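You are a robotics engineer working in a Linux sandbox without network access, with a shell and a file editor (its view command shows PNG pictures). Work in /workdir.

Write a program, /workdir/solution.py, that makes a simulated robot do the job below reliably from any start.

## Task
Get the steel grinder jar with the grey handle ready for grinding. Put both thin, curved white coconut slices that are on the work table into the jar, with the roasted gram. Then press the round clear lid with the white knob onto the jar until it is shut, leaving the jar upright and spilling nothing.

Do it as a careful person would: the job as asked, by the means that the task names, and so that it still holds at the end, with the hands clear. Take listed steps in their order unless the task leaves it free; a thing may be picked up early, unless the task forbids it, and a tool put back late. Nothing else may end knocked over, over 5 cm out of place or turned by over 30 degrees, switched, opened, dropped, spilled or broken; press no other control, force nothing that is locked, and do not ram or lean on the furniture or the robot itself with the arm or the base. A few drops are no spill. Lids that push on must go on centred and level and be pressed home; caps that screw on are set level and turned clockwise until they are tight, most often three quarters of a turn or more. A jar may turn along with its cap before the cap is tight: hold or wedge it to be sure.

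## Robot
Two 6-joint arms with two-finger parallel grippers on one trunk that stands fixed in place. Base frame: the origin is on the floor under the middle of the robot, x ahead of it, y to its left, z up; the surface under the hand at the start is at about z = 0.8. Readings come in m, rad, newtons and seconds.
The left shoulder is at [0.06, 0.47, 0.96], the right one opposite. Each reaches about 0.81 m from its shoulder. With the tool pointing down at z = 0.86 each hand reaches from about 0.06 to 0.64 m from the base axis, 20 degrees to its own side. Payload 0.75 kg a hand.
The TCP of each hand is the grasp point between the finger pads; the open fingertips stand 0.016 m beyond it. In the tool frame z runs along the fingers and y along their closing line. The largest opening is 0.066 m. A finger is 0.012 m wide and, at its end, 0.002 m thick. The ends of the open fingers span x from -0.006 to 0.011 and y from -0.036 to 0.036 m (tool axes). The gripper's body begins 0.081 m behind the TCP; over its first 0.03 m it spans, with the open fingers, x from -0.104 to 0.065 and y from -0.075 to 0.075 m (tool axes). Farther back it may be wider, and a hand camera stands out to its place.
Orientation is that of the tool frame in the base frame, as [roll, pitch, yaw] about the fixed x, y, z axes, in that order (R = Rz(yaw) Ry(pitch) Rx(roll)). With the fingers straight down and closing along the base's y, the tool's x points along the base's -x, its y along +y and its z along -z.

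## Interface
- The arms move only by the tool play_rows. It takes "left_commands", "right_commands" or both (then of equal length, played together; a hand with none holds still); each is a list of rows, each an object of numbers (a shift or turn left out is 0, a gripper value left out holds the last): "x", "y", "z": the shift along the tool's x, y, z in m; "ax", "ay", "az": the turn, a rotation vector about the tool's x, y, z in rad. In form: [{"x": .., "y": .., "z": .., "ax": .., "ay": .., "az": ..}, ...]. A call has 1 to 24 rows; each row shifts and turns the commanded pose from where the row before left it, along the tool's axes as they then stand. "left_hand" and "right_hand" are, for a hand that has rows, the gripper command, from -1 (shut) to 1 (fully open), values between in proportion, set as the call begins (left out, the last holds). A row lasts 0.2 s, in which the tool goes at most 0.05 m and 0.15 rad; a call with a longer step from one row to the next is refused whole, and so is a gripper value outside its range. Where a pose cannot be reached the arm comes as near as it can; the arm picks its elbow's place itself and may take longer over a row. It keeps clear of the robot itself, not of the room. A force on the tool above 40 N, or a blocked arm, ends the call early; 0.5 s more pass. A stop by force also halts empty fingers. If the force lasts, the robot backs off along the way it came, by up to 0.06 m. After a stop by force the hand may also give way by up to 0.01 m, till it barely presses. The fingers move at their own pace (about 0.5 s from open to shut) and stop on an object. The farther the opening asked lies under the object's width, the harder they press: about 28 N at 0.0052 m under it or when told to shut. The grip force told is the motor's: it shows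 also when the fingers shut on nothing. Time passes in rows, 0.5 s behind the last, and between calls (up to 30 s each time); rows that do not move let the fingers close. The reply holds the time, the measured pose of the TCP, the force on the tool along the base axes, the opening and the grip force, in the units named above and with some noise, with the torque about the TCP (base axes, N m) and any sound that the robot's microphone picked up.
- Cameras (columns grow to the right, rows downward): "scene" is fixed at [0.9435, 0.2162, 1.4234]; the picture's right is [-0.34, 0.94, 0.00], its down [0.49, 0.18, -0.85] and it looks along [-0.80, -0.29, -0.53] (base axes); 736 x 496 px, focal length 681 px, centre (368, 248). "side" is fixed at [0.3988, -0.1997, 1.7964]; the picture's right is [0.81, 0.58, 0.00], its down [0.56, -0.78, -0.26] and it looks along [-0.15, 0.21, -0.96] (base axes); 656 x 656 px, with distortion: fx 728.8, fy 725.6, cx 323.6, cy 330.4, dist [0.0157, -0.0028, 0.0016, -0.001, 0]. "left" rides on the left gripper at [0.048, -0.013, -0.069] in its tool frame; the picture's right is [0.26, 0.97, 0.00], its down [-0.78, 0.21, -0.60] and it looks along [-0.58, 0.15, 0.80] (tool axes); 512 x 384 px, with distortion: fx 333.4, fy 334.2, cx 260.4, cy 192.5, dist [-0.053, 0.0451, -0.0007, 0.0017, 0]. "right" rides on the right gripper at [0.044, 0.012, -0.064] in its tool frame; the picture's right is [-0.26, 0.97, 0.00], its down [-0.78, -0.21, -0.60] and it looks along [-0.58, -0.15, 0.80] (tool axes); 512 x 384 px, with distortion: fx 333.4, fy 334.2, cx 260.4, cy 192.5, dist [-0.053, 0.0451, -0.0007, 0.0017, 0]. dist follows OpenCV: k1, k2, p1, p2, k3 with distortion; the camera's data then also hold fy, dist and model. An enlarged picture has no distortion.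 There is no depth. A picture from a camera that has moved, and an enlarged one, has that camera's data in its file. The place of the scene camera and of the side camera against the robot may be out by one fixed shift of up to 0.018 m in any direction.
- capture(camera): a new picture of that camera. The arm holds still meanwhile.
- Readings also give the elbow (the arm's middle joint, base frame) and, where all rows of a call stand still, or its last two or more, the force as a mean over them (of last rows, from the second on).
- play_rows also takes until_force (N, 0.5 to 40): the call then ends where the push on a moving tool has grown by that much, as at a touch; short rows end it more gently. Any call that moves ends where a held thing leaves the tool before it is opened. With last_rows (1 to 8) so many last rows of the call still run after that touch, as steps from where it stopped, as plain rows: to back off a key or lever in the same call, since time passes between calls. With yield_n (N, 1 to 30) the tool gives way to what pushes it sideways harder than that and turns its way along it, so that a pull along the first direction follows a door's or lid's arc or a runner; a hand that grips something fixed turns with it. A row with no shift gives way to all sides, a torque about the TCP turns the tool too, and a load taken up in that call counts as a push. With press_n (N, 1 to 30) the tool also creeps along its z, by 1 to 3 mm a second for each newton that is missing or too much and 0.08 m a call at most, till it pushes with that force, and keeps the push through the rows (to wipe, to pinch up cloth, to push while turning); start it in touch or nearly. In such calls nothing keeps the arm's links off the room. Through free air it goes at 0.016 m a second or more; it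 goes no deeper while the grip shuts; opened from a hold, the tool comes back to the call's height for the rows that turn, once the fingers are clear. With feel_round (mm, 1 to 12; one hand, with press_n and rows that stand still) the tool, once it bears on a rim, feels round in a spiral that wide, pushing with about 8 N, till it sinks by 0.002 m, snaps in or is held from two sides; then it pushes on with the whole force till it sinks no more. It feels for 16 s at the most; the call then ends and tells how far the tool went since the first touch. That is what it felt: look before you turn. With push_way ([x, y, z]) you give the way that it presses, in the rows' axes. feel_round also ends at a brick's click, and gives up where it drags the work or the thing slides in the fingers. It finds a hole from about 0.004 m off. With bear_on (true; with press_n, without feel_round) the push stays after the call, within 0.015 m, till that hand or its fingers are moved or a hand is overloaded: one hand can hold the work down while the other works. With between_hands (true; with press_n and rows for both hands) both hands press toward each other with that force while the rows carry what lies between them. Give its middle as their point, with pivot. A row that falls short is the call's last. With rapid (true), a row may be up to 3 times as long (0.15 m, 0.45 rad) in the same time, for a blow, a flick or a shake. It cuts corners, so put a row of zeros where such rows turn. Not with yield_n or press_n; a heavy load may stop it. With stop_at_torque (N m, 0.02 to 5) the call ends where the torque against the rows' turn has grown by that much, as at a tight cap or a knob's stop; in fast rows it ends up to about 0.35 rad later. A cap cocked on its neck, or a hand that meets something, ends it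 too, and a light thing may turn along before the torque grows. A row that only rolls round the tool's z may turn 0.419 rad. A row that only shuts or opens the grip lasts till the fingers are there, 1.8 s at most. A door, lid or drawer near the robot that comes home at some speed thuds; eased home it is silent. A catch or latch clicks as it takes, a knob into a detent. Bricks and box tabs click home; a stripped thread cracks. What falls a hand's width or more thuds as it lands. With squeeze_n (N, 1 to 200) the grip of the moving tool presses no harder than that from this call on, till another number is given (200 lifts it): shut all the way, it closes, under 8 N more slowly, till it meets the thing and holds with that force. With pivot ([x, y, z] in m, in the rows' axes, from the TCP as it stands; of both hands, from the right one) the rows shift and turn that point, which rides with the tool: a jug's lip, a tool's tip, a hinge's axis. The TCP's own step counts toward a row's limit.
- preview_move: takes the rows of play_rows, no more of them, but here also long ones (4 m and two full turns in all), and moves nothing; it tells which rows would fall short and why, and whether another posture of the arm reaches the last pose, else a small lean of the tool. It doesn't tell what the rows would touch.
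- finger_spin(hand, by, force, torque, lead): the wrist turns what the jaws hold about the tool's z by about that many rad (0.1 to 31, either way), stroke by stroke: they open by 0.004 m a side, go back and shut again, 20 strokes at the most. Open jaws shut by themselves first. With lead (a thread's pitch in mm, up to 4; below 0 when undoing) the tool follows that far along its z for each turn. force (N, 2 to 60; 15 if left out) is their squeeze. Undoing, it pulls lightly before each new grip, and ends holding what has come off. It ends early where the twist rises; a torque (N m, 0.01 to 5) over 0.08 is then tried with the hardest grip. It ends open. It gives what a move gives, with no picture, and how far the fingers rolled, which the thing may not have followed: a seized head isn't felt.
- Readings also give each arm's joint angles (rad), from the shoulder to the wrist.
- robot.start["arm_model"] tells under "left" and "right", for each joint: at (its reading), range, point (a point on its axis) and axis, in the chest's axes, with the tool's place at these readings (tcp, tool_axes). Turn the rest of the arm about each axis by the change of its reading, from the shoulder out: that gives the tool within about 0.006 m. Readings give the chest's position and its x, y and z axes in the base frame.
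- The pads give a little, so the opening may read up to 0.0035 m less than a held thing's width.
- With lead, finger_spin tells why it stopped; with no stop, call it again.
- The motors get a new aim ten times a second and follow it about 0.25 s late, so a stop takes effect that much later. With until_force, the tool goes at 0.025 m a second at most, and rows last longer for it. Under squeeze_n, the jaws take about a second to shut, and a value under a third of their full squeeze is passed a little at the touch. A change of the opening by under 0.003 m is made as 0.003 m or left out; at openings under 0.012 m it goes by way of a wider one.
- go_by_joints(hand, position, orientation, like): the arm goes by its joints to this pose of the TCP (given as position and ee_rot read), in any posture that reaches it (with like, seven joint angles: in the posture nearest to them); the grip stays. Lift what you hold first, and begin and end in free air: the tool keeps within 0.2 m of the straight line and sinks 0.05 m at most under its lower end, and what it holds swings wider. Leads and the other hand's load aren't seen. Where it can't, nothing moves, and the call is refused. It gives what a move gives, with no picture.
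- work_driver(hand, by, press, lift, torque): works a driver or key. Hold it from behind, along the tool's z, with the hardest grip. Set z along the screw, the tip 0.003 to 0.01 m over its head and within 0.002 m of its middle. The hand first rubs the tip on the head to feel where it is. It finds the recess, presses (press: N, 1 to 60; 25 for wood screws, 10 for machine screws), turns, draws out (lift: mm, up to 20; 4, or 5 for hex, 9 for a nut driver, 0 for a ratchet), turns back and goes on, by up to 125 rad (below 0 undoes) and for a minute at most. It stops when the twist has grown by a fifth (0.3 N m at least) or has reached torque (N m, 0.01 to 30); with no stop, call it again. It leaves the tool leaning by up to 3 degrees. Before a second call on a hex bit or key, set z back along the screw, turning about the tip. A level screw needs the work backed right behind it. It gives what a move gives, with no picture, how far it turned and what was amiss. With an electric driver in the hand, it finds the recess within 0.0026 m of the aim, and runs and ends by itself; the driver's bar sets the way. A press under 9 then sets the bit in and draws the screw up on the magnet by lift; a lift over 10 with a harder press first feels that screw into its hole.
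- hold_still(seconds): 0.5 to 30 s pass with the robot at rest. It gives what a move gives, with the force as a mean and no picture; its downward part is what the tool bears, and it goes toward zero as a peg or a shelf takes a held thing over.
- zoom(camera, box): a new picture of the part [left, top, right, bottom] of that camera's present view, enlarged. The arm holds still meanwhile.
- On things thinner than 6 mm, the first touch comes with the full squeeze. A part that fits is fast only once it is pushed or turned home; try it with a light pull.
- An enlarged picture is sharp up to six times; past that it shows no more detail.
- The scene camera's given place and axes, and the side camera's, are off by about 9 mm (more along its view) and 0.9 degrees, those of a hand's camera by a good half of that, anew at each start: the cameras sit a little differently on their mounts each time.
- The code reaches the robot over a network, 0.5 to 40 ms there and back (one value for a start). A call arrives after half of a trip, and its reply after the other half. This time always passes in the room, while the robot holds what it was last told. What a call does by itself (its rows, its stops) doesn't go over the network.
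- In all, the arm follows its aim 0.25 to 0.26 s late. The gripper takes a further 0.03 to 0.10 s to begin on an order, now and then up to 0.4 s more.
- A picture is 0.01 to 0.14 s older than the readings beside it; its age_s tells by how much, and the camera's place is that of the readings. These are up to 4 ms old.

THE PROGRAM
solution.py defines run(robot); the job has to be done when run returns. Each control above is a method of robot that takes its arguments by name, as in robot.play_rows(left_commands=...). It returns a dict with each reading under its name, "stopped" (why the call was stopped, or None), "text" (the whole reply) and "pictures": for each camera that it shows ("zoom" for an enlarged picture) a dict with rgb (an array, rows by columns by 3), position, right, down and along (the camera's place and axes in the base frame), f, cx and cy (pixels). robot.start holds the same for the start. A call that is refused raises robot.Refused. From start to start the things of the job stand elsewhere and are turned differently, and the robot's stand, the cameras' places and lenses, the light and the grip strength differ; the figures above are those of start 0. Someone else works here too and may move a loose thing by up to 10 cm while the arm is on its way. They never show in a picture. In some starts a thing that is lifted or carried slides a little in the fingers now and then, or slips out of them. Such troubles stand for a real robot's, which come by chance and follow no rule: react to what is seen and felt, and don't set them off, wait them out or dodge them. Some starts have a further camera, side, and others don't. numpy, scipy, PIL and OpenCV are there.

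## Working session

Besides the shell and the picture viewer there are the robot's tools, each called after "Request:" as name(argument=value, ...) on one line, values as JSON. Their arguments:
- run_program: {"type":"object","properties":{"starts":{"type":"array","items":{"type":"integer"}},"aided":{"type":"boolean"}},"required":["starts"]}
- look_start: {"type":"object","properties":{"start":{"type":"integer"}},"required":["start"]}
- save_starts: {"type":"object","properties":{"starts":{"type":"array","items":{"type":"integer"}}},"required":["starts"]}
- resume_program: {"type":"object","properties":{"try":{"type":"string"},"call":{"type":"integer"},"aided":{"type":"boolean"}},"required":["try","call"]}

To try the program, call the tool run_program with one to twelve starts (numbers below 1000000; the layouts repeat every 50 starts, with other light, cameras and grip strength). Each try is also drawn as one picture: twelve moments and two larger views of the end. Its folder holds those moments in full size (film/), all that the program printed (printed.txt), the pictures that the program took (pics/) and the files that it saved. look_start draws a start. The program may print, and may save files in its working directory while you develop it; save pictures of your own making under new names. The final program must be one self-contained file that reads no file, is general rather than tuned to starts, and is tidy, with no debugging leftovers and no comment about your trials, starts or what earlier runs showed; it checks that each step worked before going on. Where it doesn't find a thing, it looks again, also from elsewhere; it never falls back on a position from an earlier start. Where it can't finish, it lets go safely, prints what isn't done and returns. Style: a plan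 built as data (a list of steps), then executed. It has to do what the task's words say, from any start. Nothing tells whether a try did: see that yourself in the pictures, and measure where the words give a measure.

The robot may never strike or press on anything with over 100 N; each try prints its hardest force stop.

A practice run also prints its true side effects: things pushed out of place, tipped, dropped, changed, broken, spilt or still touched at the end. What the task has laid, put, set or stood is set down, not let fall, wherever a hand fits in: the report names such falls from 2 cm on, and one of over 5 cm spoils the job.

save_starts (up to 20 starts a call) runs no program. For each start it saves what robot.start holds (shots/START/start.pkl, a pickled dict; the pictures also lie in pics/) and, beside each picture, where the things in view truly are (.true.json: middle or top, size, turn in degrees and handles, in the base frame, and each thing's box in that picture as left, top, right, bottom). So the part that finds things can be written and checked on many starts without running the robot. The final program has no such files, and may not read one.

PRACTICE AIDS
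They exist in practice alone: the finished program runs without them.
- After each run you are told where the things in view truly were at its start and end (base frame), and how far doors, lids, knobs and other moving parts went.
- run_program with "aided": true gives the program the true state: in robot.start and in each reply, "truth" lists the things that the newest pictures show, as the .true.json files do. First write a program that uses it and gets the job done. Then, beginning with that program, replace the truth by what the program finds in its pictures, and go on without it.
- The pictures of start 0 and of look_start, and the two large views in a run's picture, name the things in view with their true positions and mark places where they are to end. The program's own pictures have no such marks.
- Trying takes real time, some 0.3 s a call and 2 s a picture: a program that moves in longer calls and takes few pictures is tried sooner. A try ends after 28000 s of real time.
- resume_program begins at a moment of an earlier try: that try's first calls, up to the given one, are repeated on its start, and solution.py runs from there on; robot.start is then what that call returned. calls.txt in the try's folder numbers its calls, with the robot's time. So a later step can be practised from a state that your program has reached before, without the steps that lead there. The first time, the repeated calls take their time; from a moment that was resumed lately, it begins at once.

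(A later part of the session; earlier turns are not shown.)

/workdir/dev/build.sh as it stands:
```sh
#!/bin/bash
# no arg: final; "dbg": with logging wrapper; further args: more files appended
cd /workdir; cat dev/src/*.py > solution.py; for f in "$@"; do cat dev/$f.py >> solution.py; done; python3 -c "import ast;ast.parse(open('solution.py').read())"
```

```bash
cd /workdir; dev/build.sh; for r in 1 16 19 24 2 21; do echo == $r; python3 - <<EOF
import json
for l in open('runs/083_start$r/res.jsonl'):
    R=json.loads(l)
    st=R['steps']
    if not st: print(R); continue
    print(R['n'],R['low'],'p',R['pitch'],'r',R['roll'],'tr',R['trail'],'gap',min(s[1] for s in st),'open',[s[2] for s in st][0],[s[2] for s in st][-1],'tilt',[s[3] for s in st],'c/t',st[0][4],st[-1][4],'z',st[-1][5],'jar',R.get('jar'),R.get('out'))
EOF
done 2>&1 | cut -c1-200 | head -150
```

```text
== 1
157 3.0 p 0 r 20 tr 155 gap 4.8 open 6.4 6.4 tilt [17, 17, 17, 17, 18, 17, 17] c/t 4 4 z 916 jar [0.0, 0.0, 0.0] 2
168 5.0 p 0 r 20 tr 155 gap 3.6 open 6.4 6.4 tilt [17, 17, 17, 17, 17, 17, 17] c/t 4 4 z 915 jar [0.0, 0.0, 0.0] 2
179 7.0 p 0 r 20 tr 155 gap 0.9 open 6.4 6.4 tilt [17, 17, 17, 17, 17, 17, 16] c/t 5 4 z 912 jar [0.0, 0.0, 0.0] 2
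190 9.0 p 0 r 20 tr 155 gap -1.5 open 6.4 6.4 tilt [16, 16, 16, 16, 16, 16, 16] c/t 4 4 z 910 jar [0.0, 0.0, 0.0] 2
245 3.0 p 10 r 20 tr 160 gap 4.6 open 7.2 7.2 tilt [56, 56, 56, 56, 56, 56] c/t 2 2 z 918 jar [0.0, 0.0, 0.0] 2
255 5.0 p 10 r 20 tr 160 gap 3.7 open 6.8 6.8 tilt [56, 56, 56, 56, 57, 56] c/t 2 2 z 917 jar [0.0, 0.0, 0.0] 2
265 7.0 p 10 r 20 tr 160 gap 1.5 open 6.8 6.8 tilt [56, 56, 56, 56, 56, 56] c/t 2 2 z 917 jar [0.0, 0.0, 0.0] 2
275 9.0 p 10 r 20 tr 160 gap -0.8 open 6.8 6.8 tilt [56, 57, 57, 57, 57, 57] c/t 2 2 z 913 jar [0.0, 0.0, 0.0] 2
331 3.0 p 10 r 20 tr 20 gap 6.3 open 7.6 7.6 tilt [11, 11, 11, 11, 10, 11] c/t 5 5 z 918 jar [0.0, 0.0, 0.0] 2
341 5.0 p 10 r 20 tr 20 gap 2.1 open 7.6 7.6 tilt [11, 11, 11, 11, 10, 10] c/t 6 5 z 914 jar [0.0, 0.0, 0.0] 2
351 7.0 p 10 r 20 tr 20 gap 1.7 open 7.6 7.6 tilt [11, 11, 11, 10, 11, 11] c/t 5 5 z 914 jar [0.0, 0.0, 0.0] 2
361 9.0 p 10 r 20 tr 20 gap -0.0 open 7.6 7.6 tilt [11, 11, 11, 10, 10, 11] c/t 5 5 z 912 jar [0.0, 0.0, 0.0] 2
416 3.0 p 10 r 20 tr 20 gap 5.6 open 7.6 7.6 tilt [12, 12, 12, 12, 12, 12] c/t 5 4 z 917 jar [0.0, 0.0, 0.0] 2
426 5.0 p 10 r 20 tr 20 gap 3.8 open 7.6 7.6 tilt [12, 12, 12, 12, 12, 12] c/t 4 4 z 915 jar [0.0, 0.0, 0.0] 2
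436 7.0 p 10 r 20 tr 20 gap 1.1 open 7.6 7.6 tilt [12, 12, 12, 12, 12, 12] c/t 5 5 z 913 jar [0.0, 0.0, 0.0] 2
446 9.0 p 10 r 20 tr 20 gap 0.1 open 7.6 7.6 tilt [12, 12, 12, 12, 12, 12] c/t 5 5 z 912 jar [0.0, 0.0, 0.0] 2
501 3.0 p 10 r 20 tr 20 gap 5.5 open 6.8 6.8 tilt [12, 12, 12, 12, 12, 12] c/t 4 5 z 917 jar [0.0, 0.0, 0.0] 2
511 5.0 p 10 r 20 tr 20 gap 3.6 open 6.8 6.8 tilt [12, 12, 12, 12, 12, 12] c/t 4 4 z 915 jar [0.0, 0.0, 0.0] 2
521 7.0 p 10 r 20 tr 20 gap 1.2 open 6.8 6.8 tilt [12, 12, 12, 12, 12, 12] c/t 4 4 z 912 jar [0.0, 0.0, 0.0] 2
531 9.0 p 10 r 20 tr 20 gap -1.2 open 6.8 6.8 tilt [13, 12, 13, 13, 12, 12] c/t 4 4 z 910 jar [0.0, 0.0, 0.0] 2
585 3.0 p 10 r 20 tr 25 gap 4.7 open 6.0 6.0 tilt [31, 31, 30, 30, 31, 31] c/t 7 7 z 919 jar [0.0, 0.0, 0.0] 2
595 5.0 p 10 r 20 tr 25 gap 2.7 open 6.0 6.0 tilt [31, 31, 31, 31, 30, 30] c/t 8 7 z 917 jar [0.0, 0.0, 0.0] 2
605 7.0 p 10 r 20 tr 25 gap 0.0 open 6.0 6.0 tilt [31, 30, 30, 31, 30, 30] c/t 8 7 z 914 jar [0.0, 0.0, 0.0] 2
615 9.0 p 10 r 20 tr 25 gap -0.4 open 6.0 6.0 tilt [31, 30, 31, 30, 30, 31] c/t 7 7 z 914 jar [0.0, 0.0, 0.0] 2
671 3.0 p 10 r 20 tr 25 gap 5.6 open 6.4 6.4 tilt [16, 16, 16, 16, 16, 16] c/t 5 5 z 918 jar [0.0, 0.0, 0.0] 2
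681 5.0 p 10 r 20 tr 25 gap 3.4 open 6.4 6.4 tilt [17, 17, 17, 17, 17, 17] c/t 6 6 z 916 jar [0.0, 0.0, 0.0] 2
691 7.0 p 10 r 20 tr 25 gap 1.9 open 6.4 6.4 tilt [17, 17, 17, 17, 18, 17] c/t 6 5 z 914 jar [0.0, 0.0, 0.0] 2
701 9.0 p 10 r 20 tr 25 gap -0.3 open 6.4 6.4 tilt [18, 18, 18, 18, 18, 18] c/t 5 5 z 912 jar [0.0, 0.0, 0.0] 2
756 3.0 p 10 r 20 tr 20 gap 4.9 open 5.6 5.6 tilt [35, 35, 35, 35, 35, 36] c/t 7 6 z 919 jar [0.0, 0.0, 0.0] 2
766 5.0 p 10 r 20 tr 20 gap 2.8 open 5.6 5.6 tilt [36, 36, 35, 35, 36, 36] c/t 7 6 z 917 jar [0.0, 0.0, 0.0] 2
776 7.0 p 10 r 20 tr 20 gap 0.7 open 5.6 5.6 tilt [36, 36, 36, 36, 36, 35] c/t 7 7 z 915 jar [0.0, 0.0, 0.0] 2
786 9.0 p 10 r 20 tr 20 gap -0.8 open 5.6 5.6 tilt [36, 36, 36, 36, 36, 36] c/t 7 7 z 914 jar [0.0, 0.0, 0.0] 2
841 3.0 p 10 r 20 tr 25 gap 5.9 open 6.0 6.0 tilt [27, 28, 28, 27, 27, 28] c/t 7 6 z 919 jar [0.0, 0.0, 0.0] 2
851 5.0 p 10 r 20 tr 20 gap 3.2 open 5.6 5.6 tilt [28, 27, 28, 28, 28, 28] c/t 7 7 z 917 jar [0.0, 0.0, 0.0] 2
861 7.0 p 10 r 20 tr 20 gap 0.5 open 5.6 5.6 tilt [28, 28, 28, 28, 28, 28] c/t 6 7 z 914 jar [0.0, 0.0, 0.0] 2
871 9.0 p 10 r 20 tr 20 gap -1.0 open 5.6 5.6 tilt [28, 28, 28, 28, 29, 28] c/t 7 6 z 912 jar [0.0, 0.0, 0.0] 2
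926 3.0 p 10 r 20 tr 20 gap 5.7 open 6.0 6.0 tilt [24, 24, 24, 24, 24, 24] c/t 6 6 z 919 jar [0.0, 0.0, 0.0] 2
936 5.0 p 10 r 20 tr 20 gap 3.6 open 6.0 6.0 tilt [25, 25, 25, 25, 26, 25] c/t 6 6 z 917 jar [0.0, 0.0, 0.0] 2
946 7.0 p 10 r 20 tr 20 gap 1.9 open 6.0 6.0 tilt [25, 26, 25, 26, 26, 25] c/t 6 6 z 915 jar [0.0, 0.0, 0.0] 2
956 9.0 p 10 r 20 tr 20 gap -0.5 open 6.0 6.0 tilt [26, 26, 26, 26, 26, 26] c/t 6 6 z 912 jar [0.0, 0.0, 0.0] 2
== 16
213 3.0 p 10 r 0 tr 0 gap 4.5 open 6.2 6.2 tilt [8, 8, 8, 8, 8, 7] c/t 4 5 z 918 jar [0.0, 0.0, 0.0] 2
223 5.0 p 10 r 0 tr 0 gap 2.6 open 6.2 6.2 tilt [7, 7, 7, 7, 7, 7] c/t 5 4 z 916 jar [0.0, 0.0, 0.0] 2
233 7.0 p 10 r 0 tr 0 gap 2.9 open 6.2 6.2 tilt [7, 7, 6, 6, 6] c/t 4 5 z 919 jar None None
== 19
73 3.0 p 10 r 20 tr 20 gap 5.6 open 6.2 6.2 tilt [24, 24, 24, 24, 24, 24] c/t 6 6 z 919 jar [0.0, 0.0, 0.0] 2
83 5.0 p 10 r 20 tr 20 gap 3.4 open 6.2 6.2 tilt [24, 24, 24, 24, 24, 24] c/t 7 7 z 918 jar [0.0, 0.0, 0.0] 2
93 7.0 p 10 r 20 tr 20 gap 1.6 open 6.2 6.2 tilt [24, 25, 25, 25, 25, 25] c/t 6 6 z 916 jar [0.0, 0.0, 0.0] 2
103 9.0 p 10 r 20 tr 20 gap -0.7 open 6.2 6.2 tilt [24, 25, 25, 25, 25, 25] c/t 6 6 z 912 jar [0.0, 0.0, 0.0] 2
157 3.0 p 10 r 20 tr 20 gap 5.6 open 6.2 6.2 tilt [23, 23, 23, 23, 23, 23] c/t 6 5 z 918 jar [0.0, 0.0, 0.0] 2
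167 5.0 p 10 r 20 tr 20 gap 1.9 open 5.9 5.9 tilt [23, 24, 23, 24, 23, 24] c/t 6 5 z 914 jar [0.0, 0.0, 0.0] 2
177 7.0 p 10 r 20 tr 20 gap 1.7 open 5.9 5.9 tilt [24, 24, 23, 24, 24, 24] c/t 6 5 z 914 jar [0.0, 0.0, 0.0] 2
187 9.0 p 10 r 20 tr 20 gap -0.0 open 5.9 5.9 tilt [24, 24, 24, 24, 24, 24] c/t 6 6 z 913 jar [0.0, 0.0, 0.0] 2
241 3.0 p 0 r 20 tr 20 gap 4.5 open 5.6 5.6 tilt [28, 28, 28, 28, 28, 28] c/t 7 7 z 917 jar [0.0, 0.0, 0.0] 2
251 5.0 p 0 r 20 tr 20 gap 2.8 open 5.6 5.6 tilt [28, 28, 28, 28, 28, 28] c/t 7 7 z 915 jar [0.0, 0.0, 0.0] 2
261 7.0 p 0 r 20 tr 20 gap 0.8 open 5.6 5.6 tilt [28, 28, 28, 28, 28, 28] c/t 7 7 z 913 jar [0.0, 0.0, 0.0] 2
271 9.0 p 0 r 20 tr 20 gap -0.7 open 5.6 5.6 tilt [28, 28, 28, 29, 29, 28] c/t 6 7 z 912 jar [0.0, 0.0, 0.0] 2
326 3.0 p 0 r 20 tr 20 gap 4.7 open 6.2 6.2 tilt [20, 20, 20, 20, 20, 20] c/t 5 6 z 916 jar [0.0, 0.0, 0.0] 2
336 5.0 p 0 r 20 tr 20 gap 2.6 open 6.2 6.2 tilt [21, 21, 21, 21, 21, 21] c/t 6 6 z 914 jar [0.0, 0.0, 0.0] 2
346 7.0 p 0 r 20 tr 20 gap 1.5 open 6.2 6.2 tilt [21, 21, 21, 21, 21, 21] c/t 6 6 z 913 jar [0.0, 0.0, 0.0] 2
356 9.0 p 0 r 20 tr 20 gap -1.2 open 6.2 6.2 tilt [22, 22, 22, 22, 22, 22] c/t 6 6 z 910 jar [0.0, 0.0, 0.0] 2
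408 3.0 p 10 r 20 tr 20 gap 4.9 open 5.6 5.6 tilt [29, 29, 29, 29, 29, 29] c/t 7 7 z 919 jar [0.0, 0.0, 0.0] 2
418 5.0 p 10 r 20 tr 20 gap 2.3 open 5.6 5.6 tilt [29, 29, 29, 29, 29, 29] c/t 8 7 z 916 jar [0.0, 0.0, 0.0] 2
428 7.0 p 10 r 20 tr 20 gap 1.0 open 5.6 5.6 tilt [29, 29, 29, 29, 29, 29] c/t 8 7 z 915 jar [0.0, 0.0, 0.0] 2
438 9.0 p 10 r 20 tr 20 gap -0.3 open 5.6 5.6 tilt [29, 29, 29, 29, 29, 29] c/t 7 7 z 914 jar [0.0, 0.0, 0.0] 2
557 3.0 p 0 r 20 tr 20 gap 4.9 open 5.3 5.3 tilt [27, 27, 27, 27, 27, 27] c/t 6 6 z 916 jar [0.0, 0.0, 0.0] 2
567 5.0 p 0 r 20 tr 20 gap 2.4 open 5.3 5.3 tilt [28, 27, 28, 28, 28, 28] c/t 6 6 z 914 jar [0.0, 0.0, 0.0] 2
577 7.0 p 0 r 20 tr 20 gap 1.5 open 5.3 5.3 tilt [28, 28, 28, 28, 28, 29] c/t 6 6 z 913 jar [0.0, 0.0, 0.0] 2
587 9.0 p 0 r 20 tr 20 gap -1.0 open 5.3 5.3 tilt [28, 28, 29, 29, 29, 29] c/t 6 5 z 910 jar [0.0, 0.0, 0.0] 2
641 3.0 p 0 r 20 tr 20 gap 5.0 open 5.9 5.9 tilt [27, 28, 28, 28, 28, 28] c/t 7 6 z 917 jar [0.0, 0.0, 0.0] 2
651 5.0 p 0 r 20 tr 20 gap 3.4 open 5.9 5.9 tilt [28, 28, 28, 28, 28, 28] c/t 7 7 z 916 jar [0.0, 0.0, 0.0] 2
661 7.0 p 0 r 20 tr 20 gap 0.6 open 5.9 5.9 tilt [28, 28, 28, 28, 29, 28] c/t 7 7 z 913 jar [0.0, 0.0, 0.0] 2
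671 9.0 p 0 r 20 tr 20 gap -1.0 open 5.9 5.9 tilt [28, 29, 29, 29, 29, 29] c/t 7 6 z 911 jar [0.0, 0.0, 0.0] 2
724 3.0 p 10 r 20 tr 20 gap 5.1 open 5.9 5.9 tilt [23, 23, 23, 24, 24, 24] c/t 6 6 z 918 jar [0.0, 0.0, 0.0] 2
734 5.0 p 10 r 20 tr 20 gap 4.4 open 5.9 5.9 tilt [24, 24, 24, 24, 24, 24] c/t 6 6 z 917 jar [0.0, 0.0, 0.0] 2
744 7.0 p 10 r 20 tr 20 gap 1.6 open 5.9 5.9 tilt [24, 24, 25, 24, 24, 25] c/t 6 5 z 914 jar [0.0, 0.0, 0.0] 2
754 9.0 p 10 r 20 tr 20 gap -1.0 open 5.9 5.9 tilt [24, 25, 25, 25, 25, 25] c/t 6 6 z 912 jar [0.0, 0.0, 0.0] 2
806 3.0 p 10 r 20 tr 20 gap 5.6 open 5.6 5.6 tilt [23, 23, 23, 24, 23, 23] c/t 6 5 z 918 jar [0.0, 0.0, 0.0] 2
816 5.0 p 10 r 20 tr 20 gap 4.4 open 5.6 5.6 tilt [24, 24, 24, 24, 24, 24] c/t 7 6 z 917 jar [0.0, 0.0, 0.0] 2
826 7.0 p 10 r 20 tr 20 gap 1.4 open 5.6 5.6 tilt [24, 24, 24, 24, 24, 24] c/t 6 6 z 914 jar [0.0, 0.0, 0.0] 2
836 9.0 p 10 r 20 tr 20 gap 0.9 open 5.6 5.6 tilt [24, 24, 24, 24, 25, 25] c/t 6 6 z 914 jar [0.0, 0.0, 0.0] 2
891 3.0 p 10 r 20 tr 20 gap 5.1 open 6.2 6.2 tilt [27, 27, 27, 27, 28, 27] c/t 8 8 z 920 jar [0.0, 0.0, 0.0] 2
901 5.0 p 10 r 20 tr 20 gap 3.8 open 6.2 6.2 tilt [28, 28, 28, 27, 28, 28] c/t 7 7 z 918 jar [0.0, 0.0, 0.0] 2
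911 7.0 p 10 r 20 tr 20 gap 1.0 open 6.2 6.2 tilt [28, 28, 28, 28, 28, 28] c/t 7 7 z 917 jar [0.0, 0.0, 0.0] 2
921 9.0 p 10 r 20 tr 20 gap -0.4 open 6.2 6.2 tilt [28, 28, 28, 28, 28, 28] c/t 7 7 z 915 jar [0.0, 0.0, 0.0] 2
== 24
72 3.0 p 0 r 0 tr 0 gap 3.1 open 7.4 7.4 tilt [34, 34, 34, 34, 34] c/t 3 4 z 911 jar [0.0, 0.0, 0.0] 2
81 5.0 p 0 r 0 tr 0 gap 3.5 open 7.4 7.4 tilt [34, 34, 34, 34, 34] c/t 4 4 z 911 jar [0.0, 0.0, 0.0] 2
90 7.0 p 0 r 0 tr 0 gap 1.2 open 7.4 7.4 tilt [34, 34, 34, 34, 34] c/t 4 4 z 910 jar [0.0, 0.0, 0.0] 2
99 9.0 p 0 r 0 tr 0 gap -0.2 open 7.4 7.4 tilt [34, 34, 34, 34, 34] c/t 3 4 z 908 jar [0.0, 0.0, 0.0] 2
153 3.0 p 0 r 0 tr 0 gap 5.3 open 5.9 5.9 tilt [14, 14, 14, 14, 14] c/t 6 5 z 915 jar [0.0, 0.0, 0.0] 2
162 5.0 p 0 r 0 tr 0 gap 3.2 open 5.9 5.9 tilt [15, 14, 14, 14, 15] c/t 6 6 z 913 jar [0.0, 0.0, 0.0] 2
171 7.0 p 0 r 0 tr 0 gap 1.0 open 5.9 5.9 tilt [15, 14, 14, 14, 14] c/t 6 5 z 910 jar [0.0, 0.0, 0.0] 2
180 9.0 p 0 r 0 tr 0 gap -0.6 open 5.9 5.9 tilt [14, 14, 15, 14, 14] c/t 6 6 z 909 jar [0.0, 0.0, 0.0] 2
234 3.0 p 0 r 0 tr 0 gap 5.4 open 5.9 5.9 tilt [11, 11, 11, 12, 12] c/t 6 6 z 915 jar [0.0, 0.0, 0.0] 2
243 5.0 p 0 r 0 tr 0 gap 2.7 open 5.9 5.9 tilt [12, 12, 12, 12, 12] c/t 6 5 z 912 jar [0.0, 0.0, 0.0] 2
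252 7.0 p 0 r 0 tr 0 gap 1.0 open 5.9 5.9 tilt [12, 12, 12, 12, 12] c/t 6 6 z 911 jar [0.0, 0.0, 0.0] 2
261 9.0 p 0 r 0 tr 0 gap -0.5 open 5.9 5.9 tilt [12, 12, 12, 12, 13] c/t 5 6 z 909 jar [0.0, 0.0, 0.0] 2
319 3.0 p 0 r 0 tr 0 gap 5.8 open 7.0 7.0 tilt [28, 28, 28, 28, 28] c/t 5 4 z 914 jar [0.0, 0.0, 0.0] 2
328 5.0 p 0 r 0 tr 0 gap 3.5 open 7.0 7.0 tilt [28, 28, 28, 27, 28] c/t 4 5 z 912 jar [0.0, 0.0, 0.0] 2
337 7.0 p 0 r 0 tr 0 gap 1.7 open 7.0 7.0 tilt [28, 28, 28, 28, 28] c/t 4 4 z 910 jar [0.0, 0.0, 0.0] 2
346 9.0 p 0 r 0 tr 0 gap -0.1 open 7.0 7.0 tilt [28, 27, 28, 28, 28] c/t 5 4 z 908 jar [0.0, 0.0, 0.0] 2
403 3.0 p 0 r 0 tr 0 gap 5.2 open 7.0 7.0 tilt [12, 12, 12, 12, 12] c/t 5 5 z 914 jar [0.0, 0.0, 0.0] 2
412 5.0 p 0 r 0 tr 0 gap 3.7 open 7.0 7.0 tilt [12, 12, 12, 12, 12] c/t 5 4 z 912 jar [0.0, 0.0, 0.0] 2
421 7.0 p 0 r 0 tr 0 gap 0.8 open 7.0 7.0 tilt [12, 12, 12, 12, 12] c/t 5 5 z 910 jar [0.0, 0.0, 0.0] 2
430 9.0 p 0 r 0 tr 0 gap -1.4 open 7.0 7.0 tilt [11, 12, 12, 12, 11] c/t 5 4 z 907 jar [0.0, 0.0, 0.0] 2
485 3.0 p 0 r 0 tr 0 gap 5.7 open 6.2 6.2 tilt [11, 11, 11, 10, 11] c/t 5 5 z 915 jar [0.0, 0.0, 0.0] 2
494 5.0 p 0 r 0 tr 0 gap 3.2 open 6.2 6.2 tilt [10, 10, 11, 10, 11] c/t 5 5 z 912 jar [0.0, 0.0, 0.0] 2
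503 7.0 p 0 r 0 tr 0 gap 1.4 open 6.2 6.2 tilt [11, 10, 10, 10, 11] c/t 5 5 z 910 jar [0.0, 0.0, 0.0] 2
512 9.0 p 0 r 0 tr 0 gap -1.4 open 6.2 6.2 tilt [11, 10, 11, 10, 10] c/t 5 4 z 907 jar [0.0, 0.0, 0.0] 2
568 3.0 p 0 r 0 tr 0 gap 4.4 open 6.2 6.2 tilt [6, 6, 6, 6, 6] c/t 5 6 z 914 jar [0.0, 0.0, 0.0] 2
577 5.0 p 0 r 0 tr 0 gap 3.2 open 6.2 6.2 tilt [6, 6, 6, 6, 6] c/t 6 5 z 912 jar [0.0, 0.0, 0.0] 2
586 7.0 p 0 r 0 tr 0 gap 2.1 open 5.9 6.2 tilt [6, 6, 6, 6, 6] c/t 6 6 z 912 jar [0.0, 0.0, 0.0] 2
595 9.0 p 0 r 0 tr 0 gap -0.4 open 5.9 5.9 tilt [6, 6, 6, 6, 6] c/t 5 5 z 909 jar [0.0, 0.0, 0.0] 2
650 3.0 p 0 r 0 tr 45 gap 6.0 open 6.2 6.2 tilt [4, 4, 4, 4, 4, 4, 4] c/t 5 5 z 915 jar [0.0, 0.0, 0.0] 2
661 5.0 p 0 r 0 tr 45 gap 3.4 open 6.2 6.2 tilt [3, 3, 3, 3, 3, 3, 3] c/t 5 5 z 912 jar [0.0, 0.0, 0.0] 2
672 7.0 p 0 r 0 tr 45 gap 1.2 open 6.2 6.2 tilt [2, 3, 2, 2, 2, 2, 2] c/t 5 5 z 910 jar [0.0, 0.0, 0.0] 2
683 9.0 p 0 r 0 tr 45 gap 0.0 open 6.2 6.2 tilt [2, 2, 2, 2, 2, 2, 2] c/t 5 5 z 909 jar [0.0, 0.0, 0.0] 2
753 3.0 p 0 r 0 tr 45 gap 5.8 open 5.9 5.9 tilt [13, 12, 12, 13, 13, 13, 12] c/t 4 4 z 914 jar [0.0, 0.0, 0.0] 2
764 5.0 p 0 r 0 tr 45 gap 3.0 open 5.9 5.9 tilt [13, 13, 12, 13, 13, 12, 12] c/t 4 4 z 911 jar [0.0, 0.0, 0.0] 2
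775 7.0 p 0 r 0 tr 45 gap 1.3 open 5.9 5.9 tilt [13, 13, 12, 13, 13, 13, 12] c/t 5 4 z 909 jar [0.0, 0.0, 0.0] 2
786 9.0 p 0 r 0 tr 45 gap -0.8 open 5.9 5.9 tilt [13, 13, 13, 13, 13, 13, 12] c/t 4 4 z 907 jar [0.0, 0.0, 0.0] 2
847 3.0 p 0 r 0 tr 0 gap 4.8 open 6.2 6.2 tilt [8, 9, 9, 9, 9] c/t 6 5 z 914 jar [0.0, 0.0, 0.0] 2
856 5.0 p 0 r 0 tr 0 gap 2.3 open 6.2 6.2 tilt [9, 8, 9, 9, 9] c/t 6 6 z 912 jar [0.0, 0.0, 0.0] 2
865 7.0 p 0 r 0 tr 0 gap 1.7 open 6.2 6.2 tilt [9, 9, 8, 9, 9] c/t 6 5 z 911 jar [0.0, 0.0, 0.0] 2
874 9.0 p 0 r 0 tr 0 gap -0.6 open 6.2 6.2 tilt [9, 9, 9, 9, 9] c/t 6 6 z 909 jar [0.0, 0.0, 0.0] 2
930 3.0 p 0 r 0 tr 0 gap 5.6 open 5.9 5.9 tilt [15, 14, 14, 15, 15] c/t 5 4 z 914 jar [0.0, 0.0, 0.0] 2
939 5.0 p 0 r 0 tr 0 gap 3.7 open 5.9 5.9 tilt [15, 15, 15, 14, 14] c/t 4 4 z 912 jar [0.0, 0.0, 0.0] 2
948 7.0 p 0 r 0 tr 0 gap 1.1 open 5.9 5.9 tilt [15, 15, 15, 15, 15] c/t 4 4 z 909 jar [0.0, 0.0, 0.0] 2
957 9.0 p 0 r 0 tr 0 gap -1.6 open 5.9 5.9 tilt [15, 15, 15, 15, 12] c/t 4 4 z 906 jar [0.0, 0.0, 0.0] 2
== 2
70 3.0 p 0 r 0 tr 0 gap 5.6 open 8.1 8.1 tilt [28, 28, 28, 28, 29, 28] c/t 6 5 z 915 jar [0.0, 0.0, 0.0] 2
80 5.0 p 0 r 0 tr 0 gap 3.5 open 8.1 8.1 tilt [28, 28, 28, 28, 28, 28] c/t 6 6 z 913 jar [0.0, 0.0, 0.0] 2
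90 7.0 p 0 r 0 tr 0 gap 1.7 open 8.1 8.1 tilt [28, 28, 28, 28, 28, 28] c/t 6 5 z 911 jar [0.0, 0.0, 0.0] 2
100 9.0 p 0 r 0 tr 0 gap 0.3 open 8.1 8.1 tilt [28, 28, 28, 28, 28, 28] c/t 5 6 z 910 jar [0.0, 0.0, 0.0] 2
155 3.0 p 0 r 10 tr 134 gap 5.1 open 6.9 6.9 tilt [5, 5, 5, 5, 5, 5, 5] c/t 7 6 z 917 jar [0.0, 0.0, 0.0] 2
166 5.0 p 0 r 10 tr 170 gap 4.3 open 6.9 6.9 tilt [5, 5, 5, 5, 5, 5] c/t 6 6 z 916 jar [0.0, 0.0, 0.0] 2
177 7.0 p 0 r 0 tr 0 gap 1.4 open 6.9 6.9 tilt [6, 6, 6, 6, 6, 6] c/t 7 7 z 912 jar [0.0, 0.0, 0.0] 2
190 9.0 p 0 r 0 tr 0 gap -0.6 open 6.9 6.9 tilt [6, 6, 6, 6, 7, 6] c/t 7 7 z 910 jar [0.0, 0.0, 0.0] 2
247 3.0 p 0 r 0 tr 0 gap 4.8 open 5.4 5.4 tilt [16, 16, 16, 16, 16] c/t 7 7 z 916 jar [0.0, 0.0, 0.0] 2
256 5.0 p 0 r 0 tr 0 gap 3.0 open 5.4 5.4 tilt [16, 16, 16, 16, 16] c/t 7 7 z 914 jar [0.0, 0.0, 0.0] 2
265 7.0 p 0 r 0 tr 0 gap 2.4 open 5.4 5.4 tilt [16, 16, 16, 16, 16] c/t 7 7 z 913 jar [0.0, 0.0, 0.0] 2
274 9.0 p 0 r 0 tr 0 gap 0.0 open 5.4 5.4 tilt [16, 16, 16, 16, 16] c/t 7 7 z 911 jar [0.0, 0.0, 0.0] 2
329 3.0 p 0 r 10 tr 10 gap 5.5 open 5.7 5.7 tilt [16, 15, 15, 15, 15, 15] c/t 6 6 z 916 jar [0.0, 0.0, 0.0] 2
339 5.0 p 0 r 10 tr 10 gap 3.5 open 5.7 5.7 tilt [15, 15, 16, 15, 15, 15] c/t 6 6 z 914 jar [0.0, 0.0, 0.0] 2
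349 7.0 p 0 r 10 tr 10 gap 0.4 open 5.7 5.7 tilt [15, 15, 16, 15, 15, 16] c/t 6 6 z 911 jar [0.0, 0.0, 0.0] 2
359 9.0 p 0 r 10 tr 10 gap -0.8 open 5.7 5.7 tilt [15, 15, 16, 16, 15, 15] c/t 6 6 z 910 jar [0.0, 0.0, 0.0] 2
418 3.0 p 0 r 0 tr 0 gap 5.0 open 6.0 6.0 tilt [11, 11, 11, 11, 11] c/t 7 7 z 916 jar [0.0, 0.0, 0.0] 2
427 5.0 p 0 r 0 tr 0 gap 2.5 open 6.0 6.0 tilt [11, 11, 12, 11, 11] c/t 7 6 z 913 jar [0.0, 0.0, 0.0] 2
```

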